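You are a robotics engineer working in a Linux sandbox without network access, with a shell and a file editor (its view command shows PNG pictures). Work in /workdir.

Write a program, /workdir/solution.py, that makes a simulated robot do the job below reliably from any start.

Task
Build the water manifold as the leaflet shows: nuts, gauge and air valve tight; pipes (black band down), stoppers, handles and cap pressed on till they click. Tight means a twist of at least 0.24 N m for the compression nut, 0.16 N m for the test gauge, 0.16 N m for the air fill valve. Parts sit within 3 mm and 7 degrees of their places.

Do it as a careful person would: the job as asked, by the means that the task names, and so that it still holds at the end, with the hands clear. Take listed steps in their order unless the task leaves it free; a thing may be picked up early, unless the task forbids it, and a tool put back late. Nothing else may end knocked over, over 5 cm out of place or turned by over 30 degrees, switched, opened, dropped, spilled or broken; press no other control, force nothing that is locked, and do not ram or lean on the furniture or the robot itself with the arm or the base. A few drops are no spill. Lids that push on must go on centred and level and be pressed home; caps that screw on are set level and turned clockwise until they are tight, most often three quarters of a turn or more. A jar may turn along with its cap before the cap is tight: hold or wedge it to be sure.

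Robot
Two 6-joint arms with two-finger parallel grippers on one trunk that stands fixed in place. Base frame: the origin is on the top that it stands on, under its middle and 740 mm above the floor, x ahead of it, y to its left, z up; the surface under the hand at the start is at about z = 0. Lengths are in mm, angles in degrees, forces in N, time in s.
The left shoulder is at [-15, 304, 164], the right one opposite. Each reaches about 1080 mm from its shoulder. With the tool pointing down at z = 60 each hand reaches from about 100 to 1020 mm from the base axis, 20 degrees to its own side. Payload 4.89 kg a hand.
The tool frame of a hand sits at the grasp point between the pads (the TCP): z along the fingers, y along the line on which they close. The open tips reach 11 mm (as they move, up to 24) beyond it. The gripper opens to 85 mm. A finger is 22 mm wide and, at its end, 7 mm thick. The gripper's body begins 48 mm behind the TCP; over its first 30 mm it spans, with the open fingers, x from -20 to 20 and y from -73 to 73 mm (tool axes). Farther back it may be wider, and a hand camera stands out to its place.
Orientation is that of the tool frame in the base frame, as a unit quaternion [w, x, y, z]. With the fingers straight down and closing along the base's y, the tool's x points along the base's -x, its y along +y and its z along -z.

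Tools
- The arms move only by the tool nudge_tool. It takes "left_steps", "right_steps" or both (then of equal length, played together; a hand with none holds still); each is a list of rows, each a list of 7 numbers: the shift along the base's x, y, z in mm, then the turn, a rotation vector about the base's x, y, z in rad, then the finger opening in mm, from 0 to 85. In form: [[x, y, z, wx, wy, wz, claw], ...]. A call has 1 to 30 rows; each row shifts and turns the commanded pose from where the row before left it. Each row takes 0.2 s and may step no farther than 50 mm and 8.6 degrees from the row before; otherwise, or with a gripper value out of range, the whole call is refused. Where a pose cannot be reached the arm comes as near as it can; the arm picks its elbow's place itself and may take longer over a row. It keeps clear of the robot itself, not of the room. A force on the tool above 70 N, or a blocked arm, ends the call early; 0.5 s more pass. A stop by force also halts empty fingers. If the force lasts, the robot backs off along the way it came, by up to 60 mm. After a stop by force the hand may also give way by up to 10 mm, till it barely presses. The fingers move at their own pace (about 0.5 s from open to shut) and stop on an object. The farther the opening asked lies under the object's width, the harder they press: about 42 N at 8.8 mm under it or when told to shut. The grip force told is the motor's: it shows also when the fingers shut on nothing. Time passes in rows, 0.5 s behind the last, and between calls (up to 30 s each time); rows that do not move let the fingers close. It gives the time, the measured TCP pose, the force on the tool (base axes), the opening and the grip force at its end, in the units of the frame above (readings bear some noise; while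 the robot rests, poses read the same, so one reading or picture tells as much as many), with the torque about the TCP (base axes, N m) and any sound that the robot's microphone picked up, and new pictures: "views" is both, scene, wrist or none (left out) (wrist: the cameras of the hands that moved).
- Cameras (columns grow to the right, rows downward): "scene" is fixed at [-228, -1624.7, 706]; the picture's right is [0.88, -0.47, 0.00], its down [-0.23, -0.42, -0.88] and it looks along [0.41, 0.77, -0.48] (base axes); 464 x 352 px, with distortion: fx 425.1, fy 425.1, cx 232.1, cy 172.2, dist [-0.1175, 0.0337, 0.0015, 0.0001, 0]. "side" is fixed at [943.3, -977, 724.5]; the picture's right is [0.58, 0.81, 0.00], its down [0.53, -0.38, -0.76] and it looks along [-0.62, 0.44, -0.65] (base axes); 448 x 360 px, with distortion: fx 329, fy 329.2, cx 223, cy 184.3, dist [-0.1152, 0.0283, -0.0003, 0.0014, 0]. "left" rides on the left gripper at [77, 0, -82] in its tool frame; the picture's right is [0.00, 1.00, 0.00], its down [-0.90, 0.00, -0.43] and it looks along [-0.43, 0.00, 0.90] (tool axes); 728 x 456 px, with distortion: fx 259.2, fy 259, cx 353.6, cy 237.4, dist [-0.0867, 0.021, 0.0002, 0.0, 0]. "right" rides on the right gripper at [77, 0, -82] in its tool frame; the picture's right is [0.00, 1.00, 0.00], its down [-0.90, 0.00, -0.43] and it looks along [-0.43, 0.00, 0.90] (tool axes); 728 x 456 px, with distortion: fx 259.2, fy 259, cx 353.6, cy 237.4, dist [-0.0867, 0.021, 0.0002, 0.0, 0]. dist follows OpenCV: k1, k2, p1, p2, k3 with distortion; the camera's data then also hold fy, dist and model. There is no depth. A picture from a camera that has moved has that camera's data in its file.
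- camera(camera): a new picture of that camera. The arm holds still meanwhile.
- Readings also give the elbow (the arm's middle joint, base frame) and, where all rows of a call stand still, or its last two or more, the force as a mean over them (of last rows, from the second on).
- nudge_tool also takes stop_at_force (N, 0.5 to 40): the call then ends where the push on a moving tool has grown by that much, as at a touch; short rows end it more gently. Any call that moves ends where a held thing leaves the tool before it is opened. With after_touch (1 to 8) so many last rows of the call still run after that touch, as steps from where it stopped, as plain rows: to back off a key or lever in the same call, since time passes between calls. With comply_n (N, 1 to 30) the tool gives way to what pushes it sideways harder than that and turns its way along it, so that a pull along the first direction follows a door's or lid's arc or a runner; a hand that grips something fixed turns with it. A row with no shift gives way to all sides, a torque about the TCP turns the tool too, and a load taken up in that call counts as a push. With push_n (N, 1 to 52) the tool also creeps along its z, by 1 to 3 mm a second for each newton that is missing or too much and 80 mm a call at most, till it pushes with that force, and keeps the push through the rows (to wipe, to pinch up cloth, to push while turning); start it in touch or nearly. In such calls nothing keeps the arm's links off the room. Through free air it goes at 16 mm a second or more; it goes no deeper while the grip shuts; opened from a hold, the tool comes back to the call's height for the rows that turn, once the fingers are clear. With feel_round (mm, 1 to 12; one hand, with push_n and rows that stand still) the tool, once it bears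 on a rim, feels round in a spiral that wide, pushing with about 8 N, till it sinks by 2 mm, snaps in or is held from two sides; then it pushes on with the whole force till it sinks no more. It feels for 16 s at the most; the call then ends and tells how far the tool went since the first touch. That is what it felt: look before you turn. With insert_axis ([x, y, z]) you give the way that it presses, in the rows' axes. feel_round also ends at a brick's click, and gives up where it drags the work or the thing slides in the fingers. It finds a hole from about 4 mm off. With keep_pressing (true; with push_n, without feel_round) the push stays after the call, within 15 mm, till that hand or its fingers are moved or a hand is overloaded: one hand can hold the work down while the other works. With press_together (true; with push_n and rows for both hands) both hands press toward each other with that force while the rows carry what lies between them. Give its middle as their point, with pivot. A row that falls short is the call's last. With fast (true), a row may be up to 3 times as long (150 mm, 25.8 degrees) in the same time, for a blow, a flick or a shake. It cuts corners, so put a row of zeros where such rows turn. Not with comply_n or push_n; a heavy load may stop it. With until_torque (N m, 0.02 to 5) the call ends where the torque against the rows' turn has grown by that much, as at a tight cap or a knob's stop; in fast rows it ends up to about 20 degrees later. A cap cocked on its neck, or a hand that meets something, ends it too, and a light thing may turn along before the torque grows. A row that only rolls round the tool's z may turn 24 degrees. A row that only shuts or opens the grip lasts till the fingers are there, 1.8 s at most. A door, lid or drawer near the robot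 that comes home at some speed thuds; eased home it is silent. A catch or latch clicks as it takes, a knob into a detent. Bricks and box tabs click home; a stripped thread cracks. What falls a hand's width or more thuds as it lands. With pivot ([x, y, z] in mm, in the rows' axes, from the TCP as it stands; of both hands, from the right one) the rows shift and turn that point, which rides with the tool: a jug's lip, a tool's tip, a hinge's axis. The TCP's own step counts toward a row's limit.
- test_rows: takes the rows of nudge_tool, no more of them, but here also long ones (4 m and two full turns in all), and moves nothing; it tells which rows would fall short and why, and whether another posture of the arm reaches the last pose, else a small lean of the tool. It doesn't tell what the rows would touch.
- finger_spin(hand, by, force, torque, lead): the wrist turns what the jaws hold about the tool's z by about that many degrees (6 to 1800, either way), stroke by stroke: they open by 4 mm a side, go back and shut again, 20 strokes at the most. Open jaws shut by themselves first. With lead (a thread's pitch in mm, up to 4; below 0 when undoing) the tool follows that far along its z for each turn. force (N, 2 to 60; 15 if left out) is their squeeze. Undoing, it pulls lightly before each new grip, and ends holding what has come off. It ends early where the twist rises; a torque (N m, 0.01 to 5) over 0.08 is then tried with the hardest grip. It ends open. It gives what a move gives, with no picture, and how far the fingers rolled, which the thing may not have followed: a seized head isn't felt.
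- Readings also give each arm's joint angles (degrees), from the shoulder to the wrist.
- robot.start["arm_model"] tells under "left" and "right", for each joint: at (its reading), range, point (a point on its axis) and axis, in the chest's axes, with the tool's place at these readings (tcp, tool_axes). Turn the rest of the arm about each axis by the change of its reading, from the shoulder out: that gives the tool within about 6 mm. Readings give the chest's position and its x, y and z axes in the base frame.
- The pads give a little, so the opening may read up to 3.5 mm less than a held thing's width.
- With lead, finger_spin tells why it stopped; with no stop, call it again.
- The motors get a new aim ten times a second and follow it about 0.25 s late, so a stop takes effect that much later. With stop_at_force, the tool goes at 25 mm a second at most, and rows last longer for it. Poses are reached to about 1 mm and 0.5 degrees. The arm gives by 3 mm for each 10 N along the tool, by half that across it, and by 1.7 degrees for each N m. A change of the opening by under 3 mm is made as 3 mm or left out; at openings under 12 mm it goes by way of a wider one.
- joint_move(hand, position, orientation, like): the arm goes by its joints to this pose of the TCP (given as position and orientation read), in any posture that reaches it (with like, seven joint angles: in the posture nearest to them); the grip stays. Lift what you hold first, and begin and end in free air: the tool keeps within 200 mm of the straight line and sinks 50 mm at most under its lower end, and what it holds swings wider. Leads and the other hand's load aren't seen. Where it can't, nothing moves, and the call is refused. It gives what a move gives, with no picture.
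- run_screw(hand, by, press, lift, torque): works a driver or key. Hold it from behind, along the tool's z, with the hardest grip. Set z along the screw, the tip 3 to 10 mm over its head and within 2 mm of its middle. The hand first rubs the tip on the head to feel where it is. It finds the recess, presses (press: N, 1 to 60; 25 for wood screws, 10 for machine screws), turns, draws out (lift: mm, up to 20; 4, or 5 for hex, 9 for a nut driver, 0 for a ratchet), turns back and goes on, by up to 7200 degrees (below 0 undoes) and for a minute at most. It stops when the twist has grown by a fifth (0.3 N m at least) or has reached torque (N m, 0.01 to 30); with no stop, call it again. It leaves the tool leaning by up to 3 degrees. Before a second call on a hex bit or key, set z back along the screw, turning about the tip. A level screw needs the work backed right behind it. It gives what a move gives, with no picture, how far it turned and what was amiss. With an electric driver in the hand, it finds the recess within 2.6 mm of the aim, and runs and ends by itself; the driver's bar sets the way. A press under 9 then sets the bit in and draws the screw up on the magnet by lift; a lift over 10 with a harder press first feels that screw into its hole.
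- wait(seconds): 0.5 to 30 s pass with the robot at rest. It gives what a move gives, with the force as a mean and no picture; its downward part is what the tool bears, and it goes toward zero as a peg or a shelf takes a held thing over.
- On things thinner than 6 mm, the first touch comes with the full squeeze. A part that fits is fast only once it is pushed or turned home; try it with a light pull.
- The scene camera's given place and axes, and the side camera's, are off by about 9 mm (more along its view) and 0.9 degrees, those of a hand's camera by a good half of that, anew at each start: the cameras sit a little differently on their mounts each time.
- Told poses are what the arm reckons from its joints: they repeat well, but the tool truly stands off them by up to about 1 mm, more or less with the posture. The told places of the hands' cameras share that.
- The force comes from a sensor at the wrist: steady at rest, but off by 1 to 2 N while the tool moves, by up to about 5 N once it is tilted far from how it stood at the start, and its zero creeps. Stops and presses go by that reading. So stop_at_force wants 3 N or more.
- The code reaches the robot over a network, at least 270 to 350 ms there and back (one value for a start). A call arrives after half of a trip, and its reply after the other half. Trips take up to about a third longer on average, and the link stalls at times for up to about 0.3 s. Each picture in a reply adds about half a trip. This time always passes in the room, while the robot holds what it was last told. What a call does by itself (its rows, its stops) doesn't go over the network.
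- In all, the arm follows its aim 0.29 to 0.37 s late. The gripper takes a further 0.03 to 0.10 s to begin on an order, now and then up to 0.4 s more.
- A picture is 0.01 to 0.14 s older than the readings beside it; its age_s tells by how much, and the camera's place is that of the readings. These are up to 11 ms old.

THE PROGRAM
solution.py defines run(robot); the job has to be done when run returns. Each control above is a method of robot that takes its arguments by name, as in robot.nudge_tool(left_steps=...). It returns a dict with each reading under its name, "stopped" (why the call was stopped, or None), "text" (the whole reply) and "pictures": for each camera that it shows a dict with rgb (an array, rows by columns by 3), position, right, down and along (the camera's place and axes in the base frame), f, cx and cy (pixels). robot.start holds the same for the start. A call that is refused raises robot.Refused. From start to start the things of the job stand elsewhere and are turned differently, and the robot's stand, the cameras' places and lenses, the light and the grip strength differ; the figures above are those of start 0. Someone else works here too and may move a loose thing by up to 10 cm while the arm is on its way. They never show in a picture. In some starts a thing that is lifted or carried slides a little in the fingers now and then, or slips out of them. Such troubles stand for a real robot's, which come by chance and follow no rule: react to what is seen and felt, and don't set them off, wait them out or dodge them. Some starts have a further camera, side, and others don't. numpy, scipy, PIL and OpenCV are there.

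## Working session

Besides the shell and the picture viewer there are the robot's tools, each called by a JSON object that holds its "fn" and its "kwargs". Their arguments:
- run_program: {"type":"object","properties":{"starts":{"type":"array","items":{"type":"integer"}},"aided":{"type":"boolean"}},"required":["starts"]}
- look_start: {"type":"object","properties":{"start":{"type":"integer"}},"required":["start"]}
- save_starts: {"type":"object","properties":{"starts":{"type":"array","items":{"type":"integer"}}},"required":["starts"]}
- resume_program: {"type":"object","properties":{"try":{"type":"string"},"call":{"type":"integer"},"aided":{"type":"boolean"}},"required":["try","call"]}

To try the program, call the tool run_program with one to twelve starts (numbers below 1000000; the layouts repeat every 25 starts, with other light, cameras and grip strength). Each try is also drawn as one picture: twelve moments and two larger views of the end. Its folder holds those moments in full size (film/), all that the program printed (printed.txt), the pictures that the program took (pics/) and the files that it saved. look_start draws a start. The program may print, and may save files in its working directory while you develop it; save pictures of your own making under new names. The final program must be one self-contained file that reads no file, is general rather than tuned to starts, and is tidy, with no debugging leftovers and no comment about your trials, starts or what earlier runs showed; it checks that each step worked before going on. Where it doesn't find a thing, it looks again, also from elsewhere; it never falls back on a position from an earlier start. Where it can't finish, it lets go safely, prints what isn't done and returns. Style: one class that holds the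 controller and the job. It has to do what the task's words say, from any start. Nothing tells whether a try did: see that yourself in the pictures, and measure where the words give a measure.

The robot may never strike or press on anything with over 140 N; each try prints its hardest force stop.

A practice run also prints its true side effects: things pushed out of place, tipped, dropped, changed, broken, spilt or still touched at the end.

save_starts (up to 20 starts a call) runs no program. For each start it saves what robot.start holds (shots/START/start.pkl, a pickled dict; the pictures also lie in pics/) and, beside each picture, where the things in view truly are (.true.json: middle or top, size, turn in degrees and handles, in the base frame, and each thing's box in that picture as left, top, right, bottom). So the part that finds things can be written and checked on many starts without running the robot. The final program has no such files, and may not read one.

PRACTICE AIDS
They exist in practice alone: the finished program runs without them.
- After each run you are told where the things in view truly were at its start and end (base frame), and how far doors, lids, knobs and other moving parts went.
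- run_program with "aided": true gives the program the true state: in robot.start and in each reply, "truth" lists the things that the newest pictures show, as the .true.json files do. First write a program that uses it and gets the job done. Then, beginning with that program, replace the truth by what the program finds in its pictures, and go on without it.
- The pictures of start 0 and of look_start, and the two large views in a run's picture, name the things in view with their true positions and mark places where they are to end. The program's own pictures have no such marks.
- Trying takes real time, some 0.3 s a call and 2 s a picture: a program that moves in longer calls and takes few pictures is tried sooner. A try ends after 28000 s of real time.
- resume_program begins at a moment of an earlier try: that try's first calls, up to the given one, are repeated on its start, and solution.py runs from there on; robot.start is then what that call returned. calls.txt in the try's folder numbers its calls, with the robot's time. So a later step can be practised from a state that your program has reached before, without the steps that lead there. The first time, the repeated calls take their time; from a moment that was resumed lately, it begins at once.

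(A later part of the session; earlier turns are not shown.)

```bash
cd /workdir; ls; ls runs; cat solution.py; cat dev/exp.py; cat dev/rob.py
```

```text
dev
pics
runs
sheet.py
shots
solution.py
start0
tmp
tools_sheet.py
003_start1
004_start1
005_start1
006_start0
006_start1
006_start12
006_start18
006_start5
006_start9
007_start1
007_start101
007_start126
007_start26
007_start51
007_start76
import sys; sys.path.insert(0,'/workdir/dev')
from exp import *
def run(robot):
    n=int(os.getcwd().split('start')[-1]); sys.stdout=open('log.txt','w')
    b=X(robot,'left'); b.start=n; b.go([420,560,330],down(0)); b.h='right'; b.go([400,-144,290],down(0)); b.calib(); k=n//25
    def strokes(x,az0,sweep,count,zc=82):
        for i in range(count):
            R=Rz(az0)@down(0,-27); C=b.at(x,12.5,zc); p=C-R@[3,0,15]
            if i==0: b.go([*(p-R[:,2]*60)[:2],220],R,gap=42); b.go(p-R[:,2]*60,R); b.go(p,R,step=5,stop_at_force=6); b.shot()
            b.grip(0); b.by([0,0,0],[0,0,-np.radians(sweep)],pivot=list(map(float,C-b.pos())),until_torque=0.4,tag='turn',step=45,comply_n=5); b.shot(); b.tell('nut')
            b.grip(42); t=[t for t in b.truth if 'nut' in t['name'] and t['centre'][2]>50]
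            w=Rot.from_matrix(R@b.rot().T).as_rotvec(); C2=b.at(x,12.5,t[0]['centre'][2]+4 if t else zc)
            b.by(C2-(b.pos()+b.rot()@[3,0,15]),w,pivot=list(map(float,b.rot()@[3,0,15]))); zc=C2[2]
    if k==0:
        b.pipe('white',0); b.pipe('red',-65,(1.5,0,0)); b.pipe('blue',65,(0,3,0)); b.ring((420,-244),0); b.nut((227,-336),0)
    if k==1:
        b.pipe('blue',65); b.ring((420,-244),65); b.nut((227,-336),65); strokes(65,60,100,6)
    if k==2:
        H=b.pick('gauge',pose([358,-413.5,0]),lambda P:pose(P[:3,3]+[0,0,40],0,down(0)),75,look=80)
        p=b.carry(H,b.at(135,12.5,62),down(0)); b.fine(p,down(0)); b.shot(); b.feel(10); b.shot()
        for i in range(3):
            r=b.call('finger_spin',hand='right',by=720,force=20,torque=0.25,lead=1.5); b.shot()
            if 'twist' in r['text'] or 'tight' in r['text']: break
    if k==3:
        b.pipe('white',0); P=lying(453.5,62.5,17+90,10.1,13.5)
        c=b.cam(); 
        P=lying(453.5,62.5,17+90,10.1,13.5) if lying(0,0,107,0,0)[0,2]<0 else lying(453.5,62.5,17-90,10.1,13.5)
        H=b.pick('stopper',P,lambda P:leaning(P,[0,0,20.5],40,1 if np.cross(np.cross([0,0,1],P[:3,2]),-P[:3,2])[2]>0 else -1,4,5,20),34)
        b.shot(); b.by([0,0,200]); U=b.rot()@H[:3,2]; w=np.cross(U,[0,0,1]); R=Rot.from_rotvec(w/np.linalg.norm(w)*np.arccos(U[2])).as_matrix()@b.rot()
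        az=np.degrees(np.arctan2(-R[1,2],-R[0,2])); R=Rz(-75-az)@R
        b.go([330,-60,260],R); p=b.carry(H,b.at(0,12.5,158),R,z=260); b.fine(p,R); b.shot(); b.tell('stopper'); b.feel(25,insert_axis=[0,0,-1]); b.shot(); b.tell('stopper')
        b.grip(34); b.by(-R[:,2]*30+[0,0,40]); b.shot(); b.tell('stopper'); b.go(b.at(0,12.5,260),down(0)); b.push(b.at(0,12.5,176),0); b.shot(); b.tell('stopper')
    if k==4:
        P=lying(435.5,10,-97,7,9.5)
        H=b.pick('handle',P,lambda P:leaning(P,[0,0,13],45,1 if np.cross(np.cross([0,0,1],P[:3,2]),-P[:3,2])[2]>0 else -1,4,1,42),56)
        b.shot(); b.by([0,0,200]); U=b.rot()@H[:3,2]; w=np.cross(U,[0,0,1]); R=Rot.from_rotvec(w/np.linalg.norm(w)*np.arccos(U[2])).as_matrix()@b.rot()
        az=np.degrees(np.arctan2(-R[1,2],-R[0,2])); R=Rz(-80-az)@R
        p=b.carry(H,[420,-70,0],R,up=6); b.shot(); b.by([0,0,-9],step=1.5,stop_at_force=3); P=b.T()@H; b.grip(54); b.by([0,0,60]); b.shot(); b.tell('red valve')
        P=pose([*P[:2,3],0],np.degrees(np.arctan2(P[1,0],P[0,0])))
        def G(P): a=np.degrees(np.arctan2(P[1,0],P[0,0])); return pose(P[:3,3]+[0,0,26.5],0,down((a+45)%180-45))
        H=b.pick('handle',P,G,30); R=down(90); p=b.carry(H,b.at(-65,-32.5,58.2),R); b.fine(p,R); b.shot(); b.tell('red valve'); b.feel(40); b.shot(); b.tell('red valve')
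        b.grip(26); b.by([0,0,40]); b.push(b.at(-65,-32.5,68),90); b.shot(); b.tell('red valve')
    if k==5:
        P=lying(145.3,183.6,-142.8,11.7,14)
        H=b.pick('valve',P,lambda P:leaning(P,[0,0,9],0,-1 if np.cross([0,0,1],P[:3,2])[1]<0 else 1,0,9,23),40)
        b.by([0,0,180]); U=b.rot()@H[:3,2]; R=Rz(-90-np.degrees(np.arctan2(U[1],U[0])))@b.rot(); print(np.round(R,2))
        p=b.carry(H,[400,-60,11.7],R,up=5); b.by([0,0,-8],step=1.5,stop_at_force=3); P=b.T()@H; P[2,3]=11.7; b.grip(36); b.by([0,0,60])
        H=b.pick('valve',P,lambda P:leaning(P,[0,0,11],45,1 if np.cross(np.cross([0,0,1],P[:3,2]),-P[:3,2])[2]>0 else -1,0,3,23),40)
        b.shot(); b.by([0,0,120]); U=b.rot()@H[:3,2]; w=np.cross(U,[0,0,1]); R=Rot.from_rotvec(w/np.linalg.norm(w)*np.arccos(U[2])).as_matrix()@b.rot()
        p=b.carry(H,[400,-100,0],R,up=6,z=130); b.shot(); b.by([0,0,-9],step=1.5,stop_at_force=3); P=b.T()@H; b.grip(38); b.by([0,0,60]); b.shot()
        P=pose([*P[:2,3],0],np.degrees(np.arctan2(P[1,0],P[0,0])))
        def G(P): a=np.degrees(np.arctan2(P[1,0],P[0,0]))+90; return pose(P[:3,3]+[0,0,27],0,down((a+30)%60-30))
        H=b.pick('valve',P,G,40); R=down(0); p=b.carry(H,b.at(-130,12.5,63),R); b.fine(p,R); b.shot(); b.feel(10); b.shot()
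        for i in range(3):
            r=b.call('finger_spin',hand='right',by=720,force=20,torque=0.25,lead=1.5); b.shot()
            if 'twist' in r['text'] or 'tight' in r['text']: break
        b.gap['right']=36; b.by([0,0,80]); b.shot()
        H=b.pick('cap',pose([205,240.3,0]),lambda P:pose(P[:3,3]+[0,0,27],0,down(0)),30); p=b.carry(H,b.at(-130,12.5,96),R); b.fine(p,R); b.shot(); b.feel(35); b.shot(); b.grip(28); b.by([0,0,50]); b.shot()
    sys.stdout.flush()
from rob import *; from parts import *; import os,sheet
inv=np.linalg.inv
def Rz(a): return Rot.from_euler('z',a,degrees=True).as_matrix()
class X(Rob):
    corr=np.zeros(6)
    def T(s): return pose(s.pos(),0,s.rot())
    def cam(s): s.shot(); return Cam(s.shots[-1][1],s.corr)
    def goT(s,T,up=0,**kw): return s.go(T[:3,3]+[0,0,up],T[:3,:3],**kw)
    def calib(s):
        cams=[]
        for t,yaw,tilt,d in (([278,-40,40],0,20,240),([278,60,40],0,0,200),([278,10,40],85,0,230),([278,-20,40],160,-5,200)):
            s.view(t,yaw,tilt,d); cams.append(Cam(s.shots[-1][1]))
        def place(x,k): cams[k].set(np.r_[x[3:6],np.radians(x[6:9])]); return pose([x[0],x[1],0],x[2])
        x,q,_=fit(cams,SH['manifold'],place,np.r_[278,10,-90,np.zeros(6)],[5,5,2,4,4,4,.5,.5,.5],widths=(14,12,10,8,6,4,3,2,1.5,1.5),step=5)
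        s.corr=np.r_[x[3:6],np.radians(x[6:9])]; s.M=pose([x[0],x[1],0],x[2]); print('calib',np.round(x,2),q); pickle.dump((s.corr,s.M),open(f'/workdir/tmp/cal{s.start}.pkl','wb'))
    def locate(s,kind,P,c=None,widths=(6,4,3,2,1.5,1.2)):
        c=c or s.cam(); place=lambda x,k: pose([P[0,3]+x[0],P[1,3]+x[1],P[2,3]],x[2],P[:3,:3])
        x,q,_=fit([c],SH[kind],place,[0,0,0],[4,4,10],widths=widths,step=0.8 if kind!='manifold' else 4,mask=300); Q=place(x,0)
        print('   locate',kind,np.round(x,2),round(q,2)); cv2.imwrite(f'loc{s.n}_{kind}.png',draw(c,SH[kind],Q,4)); return Q
    def pick(s,kind,P,G,gap,look=55,sq=0):
        """G: function giving the tool pose from the part pose"""
        T=G(P); s.go([*s.pos()[:2],max(s.pos()[2],200)]) if s.pos()[2]<190 else 0
        s.go([*T[:2,3],200],T[:3,:3],gap=gap); s.goT(T,look); P=s.locate(kind,P); T=G(P); s.goT(T); s.grip(sq)
        H=inv(s.T())@P; H[1,3]=0; print('   held',np.round(H[:3,3],1)); return H
    def carry(s,H,goal,R,up=4,off=(0,0,0),z=200):
        p=np.array(goal)+off-R@H[:3,3]; s.go([*s.pos()[:2],z]); s.go([*p[:2],max(z,p[2]+up)],R); s.go(p+[0,0,up],R); return p
    def fine(s,p,R):
        for _ in range(3):
            if np.linalg.norm((s.pos()-p)[:2])<0.45: break
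            s.go([*p[:2],s.pos()[2]],R)
    def feel(s,n,w=3,**kw): return s.rows([[0]*6+[s.gap[s.h]]],'feel',push_n=n,feel_round=w,**kw)
    def at(s,x,y,z): return ap(s.M,np.array([x,y,z],float))
    def pipe(s,name,x,off=(0,0,0)):
        P=pose([*{'white':(477,171),'red':(471,221),'blue':(466,271)}[name],8])
        H=s.pick('pipe',P,lambda P:pose(P[:3,3]+[0,0,44],0,down(0)),35,look=80)
        s.carry(H,s.at(x,12.5,84),down(0),off=off,z=215); s.shot(); s.feel(50); s.shot(); s.tell(name+' pex'); s.grip(30); s.by([0,0,90])
    def ring(s,p,x):
        H=s.pick('ring',pose([*p,0]),lambda P:pose(P[:3,3]+[0,0,26],0,down(90)),34,sq=14)
        p=s.carry(H,s.at(x,12.5,158),down(90),z=215); s.fine(p,down(90)); s.shot(); s.go([*p[:2],115],step=4,stop_at_force=4,tag='ring down'); s.grip(32); s.shot(); s.tell('ring'); s.by([0,0,90])
    def nut(s,p,x):
        H=s.pick('nut',pose([*p,0]),lambda P:pose(P[:3,3]+[0,0,33],0,down(90)),48)
        p=s.carry(H,s.at(x,12.5,158),down(90),z=225); s.fine(p,down(90)); s.shot(); s.go([*p[:2],113],step=4,stop_at_force=4,tag='nut down'); s.grip(42); s.shot(); s.tell('nut'); s.by([0,0,90])
    def push(s,p,yaw):
        s.go(np.array(p)+[0,0,24.3+25],down(yaw),gap=0); s.go(np.array(p)+[0,0,24.3+3],down(yaw)); s.rows([[0]*7]*8,'push',push_n=52); s.shot(); s.by([0,0,50])
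def lying(x,y,yaw,h,mid): return pose([x,y,h],yaw,LIE)@pose([0,0,-mid])
def leaning(P,at,lean,side,x0,depth,g):
    """tool pose leaning towards the part's top; side=1: camera above at the pick"""
    up=P[:3,2]; z=-np.cos(np.radians(lean))*np.array([0,0,1.])-np.sin(np.radians(lean))*up
    y=np.cross([0,0,1.],up)*side; R=np.array([np.cross(y,z),y,z]).T
    low=np.sign(-R[2,0]) or 1
    return pose(ap(P,np.array(at,float))-R@[low*x0,0,tip(g)-depth],0,R)
import numpy as np, pickle, time, re
from scipy.spatial.transform import Rotation as Rot
def quat(q): return Rot.from_quat([q[1],q[2],q[3],q[0]]).as_matrix()
def down(yaw,tilt=0): return Rot.from_euler('z',yaw,degrees=True).as_matrix()@np.diag([-1.,1,-1])@Rot.from_euler('y',tilt,degrees=True).as_matrix()
STD=re.compile(r'^(clock|left_|right_|chest|left joints|right joints)')
class Rob:
    def __init__(s,robot,h='right'):
        s.robot=robot; s.r=robot.start; s.h=h; s.gap={k:min(85,s.r[k+'_finger_gap']) for k in('left','right')}; s.shots=[]; s.n=0
        for k in s.gap:
            if s.r[k+'_gripper_force']>5: s.gap[k]=0
    def pos(s): return np.array(s.r[s.h+'_position'])
    def rot(s): return quat(s.r[s.h+'_orientation'])
    def call(s,name,tag='',**kw):
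        t=time.time(); r=getattr(s.robot,name)(**kw); s.r=r; h=s.h; s.n+=1
        extra=' | '.join(l for l in r['text'].split('\n') if not STD.match(l))
        print(s.n,tag,r['clock'],r[h+'_position'],'F',r[h+'_contact_force'],'T',r[h+'_torque'],'g',r[h+'_finger_gap'],r[h+'_gripper_force'],f'({time.time()-t:.1f}s)',extra[:500],flush=True)
        return r
    def rows(s,rows,tag='',**kw):
        rows=[[float(x) for x in r] for r in rows]; s.gap[s.h]=rows[-1][6]
        return s.call('nudge_tool',tag,**{s.h+'_steps':rows},**kw)
    def by(s,d,w=(0,0,0),gap=None,step=45,hold=0,tag='',**kw):
        gap=s.gap[s.h] if gap is None else gap; d=np.array(d,float); w=np.array(w,float)
        n=int(max(np.linalg.norm(d)/step,np.degrees(np.linalg.norm(w))/8.4))+1
        rows=[[*d/n,*w/n,gap]]*n+[[0]*6+[gap]]*hold
        for k in range(0,len(rows),30): r=s.rows(rows[k:k+30],tag,**kw)
        return r
    def go(s,p,R=None,**kw):
        w=np.zeros(3) if R is None else Rot.from_matrix(R@s.rot().T).as_rotvec()
        return s.by(np.array(p)-s.pos(),w,**kw)
    def grip(s,g,**kw): return s.rows([[0]*6+[g]],'grip',**kw)
    def shot(s,h=None):
        h=h or s.h; r=s.robot.camera(camera=h); s.n+=1; s.shots.append((h,r['pictures'][h],{k:v for k,v in s.r.items() if k!='pictures'}))
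        s.truth=r.get('truth'); pickle.dump(s.shots,open('shots.pkl','wb'))
    def tell(s,word):
        for t in s.truth or []:
            if word in t['name']: print('   truth',t['name'],t['centre'],t['yaw'],t['tilt'])
    def view(s,target,yaw,tilt,dist):
        R=down(yaw,tilt); cam=np.array(target)-R@np.array([-0.43,0,0.9])*dist
        s.go(cam-R@np.array([77,0,-82.]),R); s.shot()
```

```bash
cd /workdir; for s in 1 26; do echo "=== $s"; cat runs/007_start$s/log.txt | cut -c1-260; done
```

```text
=== 1
1  2.1 [419.8, 559.6, 330.5] F [0.2, -0.1, 0.0] T [0.02, 0.01, -0.01] g 85.3 0.0 (4.8s) 
2  3.9 [399.4, -144.3, 290.3] F [-0.2, 0.1, -0.4] T [-0.01, -0.01, 0.0] g 85.3 0.0 (3.6s) 
3  5.9 [299.7, -38.7, 174.5] F [0.6, -0.5, 0.0] T [0.07, 0.07, -0.01] g 85.3 0.1 (3.6s) 
5  8.0 [269.0, 59.7, 138.4] F [0.5, -0.1, -0.1] T [0.02, 0.03, 0.01] g 85.3 0.0 (4.9s) 
7  11.7 [276.6, -11.8, 164.5] F [0.4, 0.9, -0.6] T [-0.13, 0.05, 0.0] g 85.3 0.1 (9.1s) 
9  15.0 [294.2, -26.5, 136.2] F [0.1, -0.2, -0.3] T [0.03, 0.01, 0.02] g 85.3 0.1 (6.7s) 
calib [ 2.7735e+02  9.2700e+00 -9.0070e+01 -5.6800e+00  2.8800e+00 -5.7900e+00
  3.7000e-01 -4.3000e-01  1.0000e-02] 0.7822186
11  17.4 [293.6, -26.6, 200.2] F [0.0, -0.3, -0.4] T [0.04, 0.0, -0.01] g 85.3 0.1 (3.2s) 
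12  22.4 [478.0, 172.0, 200.6] F [0.9, 0.1, -0.2] T [-0.02, 0.12, -0.01] g 35.3 0.2 (8.4s) 
13  23.8 [477.3, 170.7, 131.6] F [0.3, 0.5, -0.1] T [-0.07, 0.04, 0.03] g 35.3 0.0 (3.0s) 
   locate pipe [-0.34  0.2  30.3 ] 0.27
15  25.8 [479.5, 174.5, 74.2] F [-1.4, -4.9, 43.4] T [1.95, 0.29, 0.11] g 36.0 3.5 (3.2s) 
16 grip 27.4 [480.0, 171.8, 73.5] F [-1.0, -11.0, 45.0] T [1.33, 0.41, 0.06] g 14.8 73.7 (4.5s) 
   held [ 3.9  0.  65.3]
17  29.2 [476.5, 171.5, 193.8] F [1.3, 0.2, -0.7] T [-0.02, 0.17, -0.03] g 14.8 73.7 (5.8s) 
18  31.4 [292.7, 8.9, 214.4] F [0.2, 0.3, -0.3] T [-0.05, 0.03, -0.01] g 14.8 73.3 (6.9s) 
19  32.8 [294.4, 9.4, 153.6] F [0.5, 0.0, 0.1] T [0.01, 0.07, 0.01] g 14.8 74.1 (3.6s) 
21 feel 38.6 [292.8, 10.1, 133.3] F [-1.1, 0.1, 1.2] T [0.01, -0.02, -0.01] g 14.8 73.3 (16.1s) the right tool went since the first touch: [-1.6, 0.3, -14.2] | heard: snap | stopped in row 1 (right hand): it sank and bears again, or is held from two sides; the
   truth white pex pipe [290.0, 10.0, 113.0] -90.0 0
23 grip 40.5 [292.8, 10.2, 133.3] F [0.5, 0.6, -0.2] T [-0.09, 0.06, 0.01] g 30.2 0.2 (3.8s) 
24  42.1 [292.9, 10.3, 223.2] F [0.3, -0.4, -0.1] T [0.05, 0.03, 0.0] g 30.2 0.1 (2.5s) 
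25  44.6 [470.8, 221.0, 199.6] F [0.0, -0.2, -0.3] T [0.03, -0.02, 0.01] g 35.6 0.1 (4.2s) 
26  46.0 [470.8, 221.2, 132.5] F [-0.1, 0.1, -0.3] T [0.0, -0.02, 0.01] g 35.6 0.2 (2.7s) 
   locate pipe [-2.61  0.38 14.78] 0.88
28  48.0 [471.9, 224.1, 73.9] F [-1.1, -5.3, 41.3] T [1.91, 0.24, 0.1] g 36.0 3.4 (3.2s) 
29 grip 49.6 [472.6, 221.0, 75.0] F [-0.2, -13.6, 46.0] T [1.08, 0.41, 0.05] g 14.8 73.6 (4.7s) 
   held [ 4.3  0.  66.9]
30  51.4 [468.7, 221.2, 191.7] F [0.1, -0.4, -1.2] T [0.05, 0.02, -0.02] g 14.8 73.4 (5.6s) 
31  53.6 [296.0, 73.9, 215.1] F [0.1, 0.4, -0.5] T [-0.05, 0.0, 0.01] g 14.8 73.6 (7.2s) 
32  55.0 [295.3, 74.5, 155.7] F [0.0, -0.1, -0.2] T [0.01, 0.0, 0.02] g 14.8 73.8 (4.0s) 
34 feel 61.1 [293.1, 74.9, 133.6] F [-2.3, -0.6, 1.9] T [0.04, -0.19, 0.01] g 14.8 73.6 (19.4s) the right tool went since the first touch: [-2.2, 0.4, -15.2] | heard: snap | stopped in row 1 (right hand): it sank and bears again, or is held from two sides; the
   truth red pex pipe [290.0, 75.0, 113.0] -90.0 0
36 grip 63.0 [293.5, 74.9, 133.6] F [0.0, 0.1, 0.3] T [-0.02, 0.01, 0.01] g 30.2 0.2 (4.0s) 
37  64.7 [293.6, 75.1, 223.7] F [-0.2, 1.1, -0.4] T [-0.17, -0.05, 0.01] g 30.2 0.2 (2.6s) 
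38  66.9 [465.6, 270.2, 199.4] F [0.1, 0.0, -0.4] T [-0.03, 0.0, 0.02] g 35.6 0.1 (3.8s) 
39  68.4 [466.2, 271.5, 133.0] F [0.4, 0.2, 0.1] T [-0.04, 0.06, 0.03] g 35.6 0.0 (2.9s) 
   locate pipe [-4.74 -0.85 -9.06] 0.67
41  70.3 [461.5, 269.3, 51.6] F [0.1, 0.5, -0.7] T [-0.06, 0.01, 0.01] g 35.6 0.1 (2.9s) 
42 grip 72.0 [461.6, 269.3, 52.0] F [0.2, 0.4, 0.5] T [-0.05, 0.03, 0.02] g 14.8 73.9 (3.7s) 
   held [ 0.1  0.  44. ]
43  73.8 [460.8, 269.2, 214.8] F [-0.5, 0.3, -0.7] T [-0.04, -0.08, 0.01] g 14.8 74.0 (6.1s) 
44  76.6 [290.1, -52.5, 214.8] F [0.1, 1.4, -0.4] T [-0.21, 0.02, -0.01] g 14.8 73.6 (8.9s) 
45  78.0 [289.8, -52.7, 131.8] F [0.1, 0.2, -0.3] T [-0.04, 0.01, 0.01] g 14.8 73.4 (4.1s) 
47 feel 83.8 [289.8, -54.8, 111.9] F [0.2, -2.0, 1.9] T [0.28, -0.08, 0.02] g 14.8 74.1 (18.7s) the right tool went since the first touch: [-0.1, -1.9, -15.3] | heard: snap | stopped in row 1 (right hand): it sank and bears again, or is held from two sides; th
   truth blue pex pipe [290.0, -55.0, 113.0] -90.0 0
49 grip 85.7 [289.9, -54.7, 111.9] F [-0.3, 0.0, 0.4] T [0.0, -0.04, 0.02] g 30.2 0.1 (3.6s) 
50  87.2 [289.8, -54.8, 202.2] F [0.1, 0.9, -0.2] T [-0.12, 0.02, 0.0] g 30.2 0.2 (2.7s) 
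51  90.4 [419.8, -244.0, 200.1] F [0.3, -0.1, -1.0] T [-0.02, 0.05, 0.01] g 34.6 0.1 (5.1s) 
52  92.0 [419.3, -243.7, 80.0] F [0.4, 0.3, 0.2] T [-0.03, 0.06, 0.01] g 34.6 0.1 (2.9s) 
   locate ring [-0.27 -1.25  0.65] 0.95
54  94.0 [420.2, -245.1, 26.7] F [-0.1, 0.2, -0.3] T [-0.03, -0.04, 0.01] g 34.6 0.1 (2.4s) 
55 grip 96.1 [420.1, -244.9, 26.3] F [0.2, 0.6, -0.1] T [-0.09, 0.01, 0.01] g 20.5 44.2 (4.3s) 
   held [ 0.5  0.  26.3]
56  98.0 [420.3, -245.0, 215.0] F [0.1, 0.4, -1.0] T [-0.07, 0.0, -0.01] g 20.5 44.0 (5.6s) 
57  100.5 [289.9, 9.8, 214.6] F [0.7, -0.5, -0.4] T [0.07, 0.09, 0.01] g 20.5 44.2 (6.9s) 
58  101.7 [290.0, 8.8, 188.7] F [0.2, -0.2, 0.2] T [0.05, 0.02, -0.01] g 20.5 44.1 (3.0s) 
59  102.9 [290.3, 9.8, 188.7] F [0.1, 0.2, 0.6] T [-0.02, 0.01, 0.01] g 20.5 44.1 (3.4s) 
60  104.1 [289.6, 10.3, 188.5] F [0.1, -0.3, 0.2] T [0.03, 0.01, 0.02] g 20.5 43.8 (2.8s) 
61  105.3 [289.8, 10.2, 188.5] F [0.1, 0.0, 0.1] T [-0.02, 0.0, 0.01] g 20.5 43.5 (3.0s) 
63 ring down 110.7 [290.1, 10.0, 114.4] F [0.0, 0.3, 0.3] T [-0.07, 0.0, 0.03] g 20.5 43.9 (14.5s) 
64 grip 112.1 [290.1, 10.0, 114.4] F [0.3, 0.4, 0.2] T [-0.05, 0.04, 0.02] g 32.4 0.2 (3.9s) 
   truth compression ring [486.0, -316.0, 5.0] -98.0 0
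   truth compression ring [289.0, 10.0, 73.0] -94.0 0
   truth compression ring [459.0, -243.0, 5.0] 112.0 0
66  114.2 [289.8, 9.8, 204.7] F [0.4, 0.0, -0.5] T [-0.02, 0.06, 0.0] g 32.4 0.0 (2.8s) 
67  116.9 [226.9, -335.1, 200.1] F [0.5, 0.6, -0.6] T [-0.1, 0.07, -0.01] g 48.2 0.1 (4.0s) 
68  118.1 [226.7, -335.9, 184.4] F [0.4, 0.0, 0.1] T [0.0, 0.06, 0.0] g 48.2 0.1 (2.7s) right hand out of reach, approached as far as the arm can: row 1 (row 1: the arm would meet the robot's body; short by 22.0 mm and 0.0 degrees)
   locate nut [-0.49 -1.17 -0.13] 0.91
70  119.8 [226.7, -336.0, 183.2] F [0.4, -0.4, 0.5] T [0.05, 0.05, 0.01] g 48.2 0.1 (2.2s) right hand out of reach, approached as far as the arm can: row 1 (row 1: the arm would meet the robot's body; short by 37.0 mm and 0.0 degrees)
71 grip 121.4 [226.7, -336.0, 183.2] F [0.4, 0.0, 0.2] T [0.0, 0.05, 0.02] g 0.0 53.1 (2.8s) 
   held [  1.4   0.  183.2]
72  122.6 [226.1, -335.6, 224.5] F [0.6, -0.3, -0.7] T [0.03, 0.09, 0.0] g 0.0 53.4 (2.2s) 
73  125.7 [290.1, 10.7, 344.9] F [0.5, 0.1, -0.5] T [-0.02, 0.06, 0.0] g 0.0 53.9 (5.7s) 
74  126.8 [290.2, 10.4, 345.8] F [-0.2, 0.1, -1.0] T [-0.01, -0.02, 0.0] g 0.0 53.0 (3.1s) 
76 nut down 134.4 [290.6, 10.6, 228.9] F [-0.4, 0.3, -0.4] T [-0.05, -0.04, 0.02] g 0.0 53.2 (14.9s) 
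77 nut down 138.1 [290.8, 10.6, 181.8] F [0.3, -0.4, 0.5] T [0.03, 0.06, 0.01] g 0.0 63.3 (9.4s) stopped in row 14 (right hand): the force on the tool changed by as much as was asked; the commanded pose now lies on the row's line, as far along as the tool got
78 grip 139.5 [290.8, 10.6, 181.7] F [0.0, -0.2, -0.9] T [0.01, 0.01, 0.01] g 42.1 0.1 (4.4s) 
   truth compression nut [130.0, -91.0, 11.0] -138.0 0
   truth compression nut [86.0, -153.0, 11.0] 15.0 0
   truth compression nut [227.0, -336.0, 11.0] -5.0 0
80  141.7 [290.4, 10.1, 272.6] F [0.1, 0.4, -0.5] T [-0.06, 0.01, 0.0] g 42.1 0.0 (3.1s) 
=== 26
1  2.3 [419.7, 559.9, 329.7] F [0.0, -0.3, -0.1] T [0.07, -0.01, 0.01] g 85.2 0.0 (6.1s) 
2  4.5 [399.6, -143.9, 290.1] F [0.3, 0.2, 0.0] T [-0.01, 0.02, 0.0] g 85.2 0.0 (5.7s) 
3  6.6 [299.1, -39.6, 175.1] F [0.0, 1.0, -0.8] T [-0.1, 0.02, 0.04] g 85.2 0.0 (4.4s) 
5  8.8 [269.7, 59.9, 138.3] F [-0.1, -0.2, -0.6] T [0.06, -0.03, 0.0] g 85.2 0.0 (4.8s) 
7  12.6 [276.1, -11.7, 164.4] F [0.0, 0.3, 0.3] T [-0.02, 0.01, -0.02] g 85.2 0.1 (8.0s) 
9  15.9 [293.9, -25.8, 136.2] F [-0.1, 0.1, -0.4] T [-0.01, 0.0, 0.01] g 85.2 0.0 (6.7s) 
calib [ 2.7679e+02  9.9300e+00 -9.0300e+01  9.4300e+00 -3.4000e-01  1.0860e+01
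  3.8000e-01 -3.1000e-01 -3.0000e-02] 0.5517065
11  18.4 [293.9, -25.8, 200.0] F [-0.1, 0.0, -0.2] T [0.02, -0.02, -0.02] g 85.2 0.0 (5.5s) 
12  23.5 [466.3, 269.3, 200.0] F [-0.3, -0.4, 0.0] T [0.07, -0.06, 0.01] g 35.2 0.2 (12.8s) 
13  24.9 [466.0, 272.1, 132.6] F [0.2, 0.2, 0.4] T [-0.02, 0.03, 0.02] g 35.2 0.1 (4.3s) 
   locate pipe [-1.36 -0.13 -9.01] 0.5
15  26.9 [465.8, 271.1, 77.0] F [-0.1, 0.1, 3.2] T [-0.13, -0.01, -0.01] g 35.5 0.0 (3.4s) stops so far: 1, the hardest at 70 N | stopped in row 2 (right hand): the force on the tool passed its limit at 70 N (the readings are from after the stop); the commande
16 grip 28.4 [465.9, 271.4, 77.4] F [0.1, -0.2, 4.4] T [0.05, 0.05, 0.0] g 15.1 64.1 (3.9s) stops so far: 1, the hardest at 70 N
   held [ 1.7  0.  69.4]
17  30.3 [465.2, 271.5, 213.4] F [0.7, -0.1, -0.5] T [0.03, 0.1, -0.01] g 15.1 64.5 (6.0s) stops so far: 1, the hardest at 70 N
18  33.1 [290.4, -55.3, 215.2] F [0.2, 0.4, 0.0] T [-0.03, 0.04, 0.0] g 15.1 65.2 (8.8s) stops so far: 1, the hardest at 70 N
19  34.6 [290.6, -55.3, 157.6] F [0.2, -0.1, -0.1] T [0.02, 0.03, 0.01] g 15.1 64.4 (3.8s) stops so far: 1, the hardest at 70 N
21 feel 46.2 [290.1, -55.2, 137.2] F [-0.3, -0.4, 2.3] T [0.13, 0.03, 0.01] g 15.1 65.2 (37.3s) the right tool went since the first touch: [-0.9, 0.0, -1.4] | heard: snap | stops so far: 1, the hardest at 70 N | stopped in row 1 (right hand): it sank and bears
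   truth blue pex pipe [290.0, -55.0, 113.0] -86.0 0
23 grip 48.2 [290.1, -55.2, 137.2] F [0.1, -0.4, 0.2] T [0.08, 0.01, 0.0] g 29.5 0.0 (3.8s) stops so far: 1, the hardest at 70 N
24  49.8 [290.1, -55.0, 226.7] F [0.1, -0.3, -0.4] T [0.07, 0.01, 0.0] g 29.5 0.0 (2.6s) stops so far: 1, the hardest at 70 N
25  53.1 [420.5, -244.5, 200.4] F [0.0, 0.4, 0.0] T [-0.07, 0.01, 0.0] g 33.6 0.0 (5.3s) stops so far: 1, the hardest at 70 N
26  54.8 [419.6, -243.8, 81.3] F [0.1, 0.1, 0.4] T [0.0, 0.0, 0.02] g 33.6 0.0 (3.3s) stops so far: 1, the hardest at 70 N
   locate ring [-1.16 -0.81 -0.51] 0.67
28  56.8 [418.7, -244.1, 26.1] F [0.2, 0.0, -0.2] T [0.02, 0.04, 0.01] g 33.6 0.0 (2.5s) stops so far: 1, the hardest at 70 N
29 grip 58.2 [418.8, -244.2, 26.1] F [0.1, 0.0, -0.2] T [0.0, 0.01, 0.01] g 20.4 50.5 (3.1s) stops so far: 1, the hardest at 70 N
   held [ 0.7  0.  26.1]
30  60.3 [418.6, -244.2, 215.4] F [0.3, -0.1, -0.5] T [0.03, 0.05, -0.02] g 20.4 50.4 (6.3s) stops so far: 1, the hardest at 70 N
31  62.6 [288.7, -55.2, 214.2] F [0.3, -0.2, 0.0] T [0.05, 0.04, 0.0] g 20.4 51.2 (6.7s) stops so far: 1, the hardest at 70 N
32  63.8 [288.9, -54.1, 188.0] F [0.1, 0.1, 0.0] T [0.01, 0.02, 0.01] g 20.4 51.0 (3.4s) stops so far: 1, the hardest at 70 N
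34 ring down 66.1 [289.6, -53.9, 183.7] F [0.2, -0.9, 0.4] T [0.02, 0.04, 0.02] g 20.4 50.5 (4.8s) stops so far: 1, the hardest at 70 N | stopped in row 4 (right hand): the force on the tool changed by as much as was asked; the commanded pose now lies on the r
35 grip 67.6 [289.6, -53.8, 183.9] F [0.1, -0.5, 0.0] T [0.07, 0.01, 0.01] g 32.4 0.0 (3.6s) stops so far: 1, the hardest at 70 N
   truth compression ring [486.0, -316.0, 5.0] -98.0 0
   truth compression ring [290.0, -55.0, 73.0] -82.0 0
   truth compression ring [459.0, -243.0, 5.0] 112.0 0
37  69.8 [289.5, -53.8, 273.9] F [0.3, 0.1, -0.2] T [0.0, 0.04, -0.02] g 32.4 0.0 (3.1s) stops so far: 1, the hardest at 70 N
38  72.4 [227.0, -335.6, 199.6] F [0.3, 0.0, 0.3] T [0.02, 0.07, 0.0] g 48.4 0.2 (5.1s) stops so far: 1, the hardest at 70 N
39  73.7 [227.0, -336.3, 184.3] F [0.2, 0.2, 0.2] T [0.0, 0.03, 0.01] g 48.4 0.0 (2.2s) right hand out of reach, approached as far as the arm can: row 1 (row 1: the arm would meet the robot's body; short by 22.0 mm and 0.0 degrees) | stops so far: 1, the harde
   locate nut [-1.37 -0.1   1.35] 0.71
41  75.5 [226.9, -336.3, 184.3] F [0.3, -0.2, 0.2] T [0.04, 0.05, 0.01] g 48.4 0.1 (2.4s) right hand out of reach, approached as far as the arm can: row 1 (row 1: the arm would meet the robot's body; short by 38.0 mm and 0.0 degrees) | stops so far: 1, the har
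42 grip 77.2 [226.9, -336.3, 184.3] F [0.1, 0.0, 0.3] T [0.02, 0.03, 0.01] g 0.0 52.3 (3.5s) stops so far: 1, the hardest at 70 N
   held [ -0.5   0.  184.3]
43  78.5 [226.8, -336.3, 224.5] F [0.1, -0.1, -0.1] T [0.05, 0.03, -0.01] g 0.0 51.6 (2.4s) stops so far: 1, the hardest at 70 N
44  81.9 [289.2, -56.4, 346.8] F [0.3, 0.0, -0.2] T [0.01, 0.03, 0.01] g 0.0 52.4 (6.6s) stops so far: 1, the hardest at 70 N
45  83.2 [288.9, -55.7, 346.7] F [0.0, 0.2, -0.3] T [-0.02, -0.01, 0.01] g 0.0 52.1 (3.1s) stops so far: 1, the hardest at 70 N
47 nut down 90.8 [289.2, -55.1, 226.4] F [0.7, -0.1, 0.3] T [0.04, 0.11, 0.0] g 0.0 52.2 (15.0s) stops so far: 1, the hardest at 70 N
48 nut down 94.3 [289.4, -54.9, 182.0] F [-0.1, -0.2, 1.1] T [-0.02, 0.05, 0.01] g 0.0 54.3 (9.3s) stops so far: 1, the hardest at 70 N | stopped in row 14 (right hand): the force on the tool changed by as much as was asked; the commanded pose now lies on the 
49 grip 95.9 [289.4, -54.9, 182.0] F [-0.1, 0.1, 0.1] T [-0.01, -0.01, 0.0] g 42.0 0.1 (3.8s) stops so far: 1, the hardest at 70 N
   truth compression nut [130.0, -91.0, 11.0] -138.0 0
   truth compression nut [86.0, -153.0, 11.0] 15.0 0
   truth compression nut [227.0, -336.0, 11.0] -5.0 0
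51  99.0 [289.3, -54.5, 271.5] F [0.3, 0.5, 0.1] T [-0.06, 0.04, -0.01] g 42.0 0.1 (5.2s) stops so far: 1, the hardest at 70 N
52  101.0 [272.6, -83.1, 219.9] F [0.1, -0.7, 1.0] T [0.05, 0.08, 0.05] g 42.0 0.0 (3.5s) stops so far: 1, the hardest at 70 N
53  102.5 [273.6, -82.3, 150.7] F [0.0, -0.6, 1.0] T [0.03, 0.05, 0.06] g 42.0 0.1 (2.9s) stops so far: 1, the hardest at 70 N
54  106.1 [286.6, -58.9, 95.7] F [0.6, -0.9, 1.0] T [0.07, 0.12, 0.11] g 42.0 0.0 (5.8s) stops so far: 1, the hardest at 70 N
56 grip 108.1 [286.9, -59.1, 95.7] F [2.3, -1.5, 1.3] T [0.05, 0.05, 0.09] g 20.4 64.2 (3.9s) stops so far: 1, the hardest at 70 N
57 turn 111.5 [285.3, -52.0, 95.6] F [0.5, -0.2, 2.2] T [0.14, 0.13, -0.03] g 20.4 64.8 (13.0s) stops so far: 1, the hardest at 70 N
   truth compression nut [130.0, -91.0, 11.0] -138.0 0
   truth compression nut [86.0, -153.0, 11.0] 15.0 0
   truth compression nut [227.0, -336.0, 11.0] -5.0 0
59 grip 113.5 [285.5, -52.1, 95.6] F [0.2, -0.5, 2.0] T [0.16, 0.13, 0.0] g 42.4 0.0 (4.3s) stops so far: 1, the hardest at 70 N
60  117.0 [286.0, -58.6, 96.9] F [0.3, -0.4, 0.6] T [0.05, 0.09, 0.06] g 42.4 0.0 (6.2s) stops so far: 1, the hardest at 70 N
61 grip 119.1 [286.7, -59.1, 97.5] F [2.8, -1.9, 1.3] T [0.08, 0.02, 0.05] g 20.4 64.8 (5.5s) stops so far: 1, the hardest at 70 N
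62 turn 122.6 [286.2, -51.9, 97.3] F [-0.1, -0.4, 1.8] T [0.16, 0.09, -0.01] g 20.4 64.7 (13.2s) stops so far: 1, the hardest at 70 N
   truth compression nut [130.0, -91.0, 11.0] -138.0 0
   truth compression nut [86.0, -153.0, 11.0] 15.0 0
   truth compression nut [227.0, -336.0, 11.0] -5.0 0
64 grip 124.7 [286.2, -52.0, 97.3] F [0.2, -0.3, 2.0] T [0.14, 0.14, -0.04] g 42.0 0.0 (4.0s) stops so far: 1, the hardest at 70 N
65  128.4 [287.2, -58.0, 97.4] F [0.1, -0.8, 1.2] T [0.06, 0.07, 0.08] g 42.0 0.1 (6.1s) stops so far: 1, the hardest at 70 N
66 grip 130.1 [287.2, -58.0, 97.2] F [-0.1, -1.0, 1.2] T [0.08, 0.05, 0.07] g 21.6 64.9 (3.7s) stops so far: 1, the hardest at 70 N
67 turn 133.6 [286.0, -52.6, 97.3] F [0.6, -0.7, 2.3] T [0.17, 0.21, -0.03] g 20.4 64.7 (12.0s) stops so far: 1, the hardest at 70 N
   truth compression nut [130.0, -91.0, 11.0] -138.0 0
   truth compression nut [86.0, -153.0, 11.0] 15.0 0
   truth compression nut [227.0, -336.0, 11.0] -5.0 0
69 grip 135.6 [286.0, -52.5, 97.3] F [0.6, -0.4, 1.9] T [0.15, 0.21, -0.03] g 42.0 0.1 (4.1s) stops so far: 1, the hardest at 70 N
70  139.1 [287.2, -59.4, 97.7] F [0.2, -0.7, 0.8] T [0.05, 0.08, 0.06] g 42.0 0.0 (6.7s) stops so far: 1, the hardest at 70 N
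71 grip 140.7 [287.1, -59.4, 98.0] F [-0.1, -0.5, 2.2] T [0.1, 0.06, 0.06] g 20.4 64.1 (5.4s) stops so far: 1, the hardest at 70 N
72 turn 144.2 [285.4, -52.5, 97.9] F [0.0, -0.4, 2.6] T [0.18, 0.09, 0.01] g 20.4 64.5 (14.7s) stops so far: 1, the hardest at 70 N
   truth compression nut [130.0, -91.0, 11.0] -138.0 0
   truth compression nut [86.0, -153.0, 11.0] 15.0 0
   truth compression nut [227.0, -336.0, 11.0] -5.0 0
74 grip 146.2 [285.4, -52.4, 97.8] F [0.1, -0.5, 1.5] T [0.16, 0.1, 0.0] g 42.0 0.0 (5.0s) stops so far: 1, the hardest at 70 N
75  149.6 [286.0, -58.7, 96.5] F [-0.2, -0.2, 0.7] T [0.02, 0.01, 0.03] g 42.0 0.1 (6.2s) stops so far: 1, the hardest at 70 N
76 grip 151.1 [286.6, -58.9, 96.5] F [2.5, -1.7, 1.4] T [0.05, 0.02, 0.05] g 20.4 64.5 (5.2s) stops so far: 1, the hardest at 70 N
77 turn 154.6 [285.5, -51.8, 96.5] F [1.6, -1.2, 2.0] T [0.1, 0.04, -0.02] g 20.4 64.7 (19.4s) stops so far: 1, the hardest at 70 N
   truth compression nut [130.0, -91.0, 11.0] -138.0 0
   truth compression nut [86.0, -153.0, 11.0] 15.0 0
   truth compression nut [227.0, -336.0, 11.0] -5.0 0
79 grip 156.9 [285.5, -51.8, 96.5] F [0.4, -0.3, 2.0] T [0.15, 0.18, -0.02] g 42.0 0.2 (8.2s) stops so far: 1, the hardest at 70 N
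80  160.4 [286.4, -59.1, 96.6] F [0.1, -0.5, 0.3] T [0.06, 0.05, 0.07] g 42.0 0.2 (9.2s) stops so far: 1, the hardest at 70 N
81 grip 161.9 [286.6, -59.0, 96.8] F [0.6, -0.4, 0.9] T [0.05, 0.04, 0.07] g 20.4 64.5 (6.9s) stops so far: 1, the hardest at 70 N
82 turn 165.3 [285.3, -52.7, 96.5] F [2.4, 0.7, 2.1] T [0.1, 0.11, -0.03] g 20.4 64.8 (21.3s) stops so far: 1, the hardest at 70 N
   truth compression nut [130.0, -91.0, 11.0] -138.0 0
   truth compression nut [86.0, -153.0, 11.0] 15.0 0
   truth compression nut [227.0, -336.0, 11.0] -5.0 0
84 grip 167.4 [285.3, -52.7, 96.5] F [0.4, -0.4, 1.7] T [0.14, 0.17, -0.02] g 42.4 0.2 (5.6s) stops so far: 1, the hardest at 70 N
85  170.8 [285.6, -58.2, 97.0] F [0.3, -0.4, 0.5] T [0.04, 0.08, 0.06] g 42.4 0.1 (7.4s) stops so far: 1, the hardest at 70 N
```

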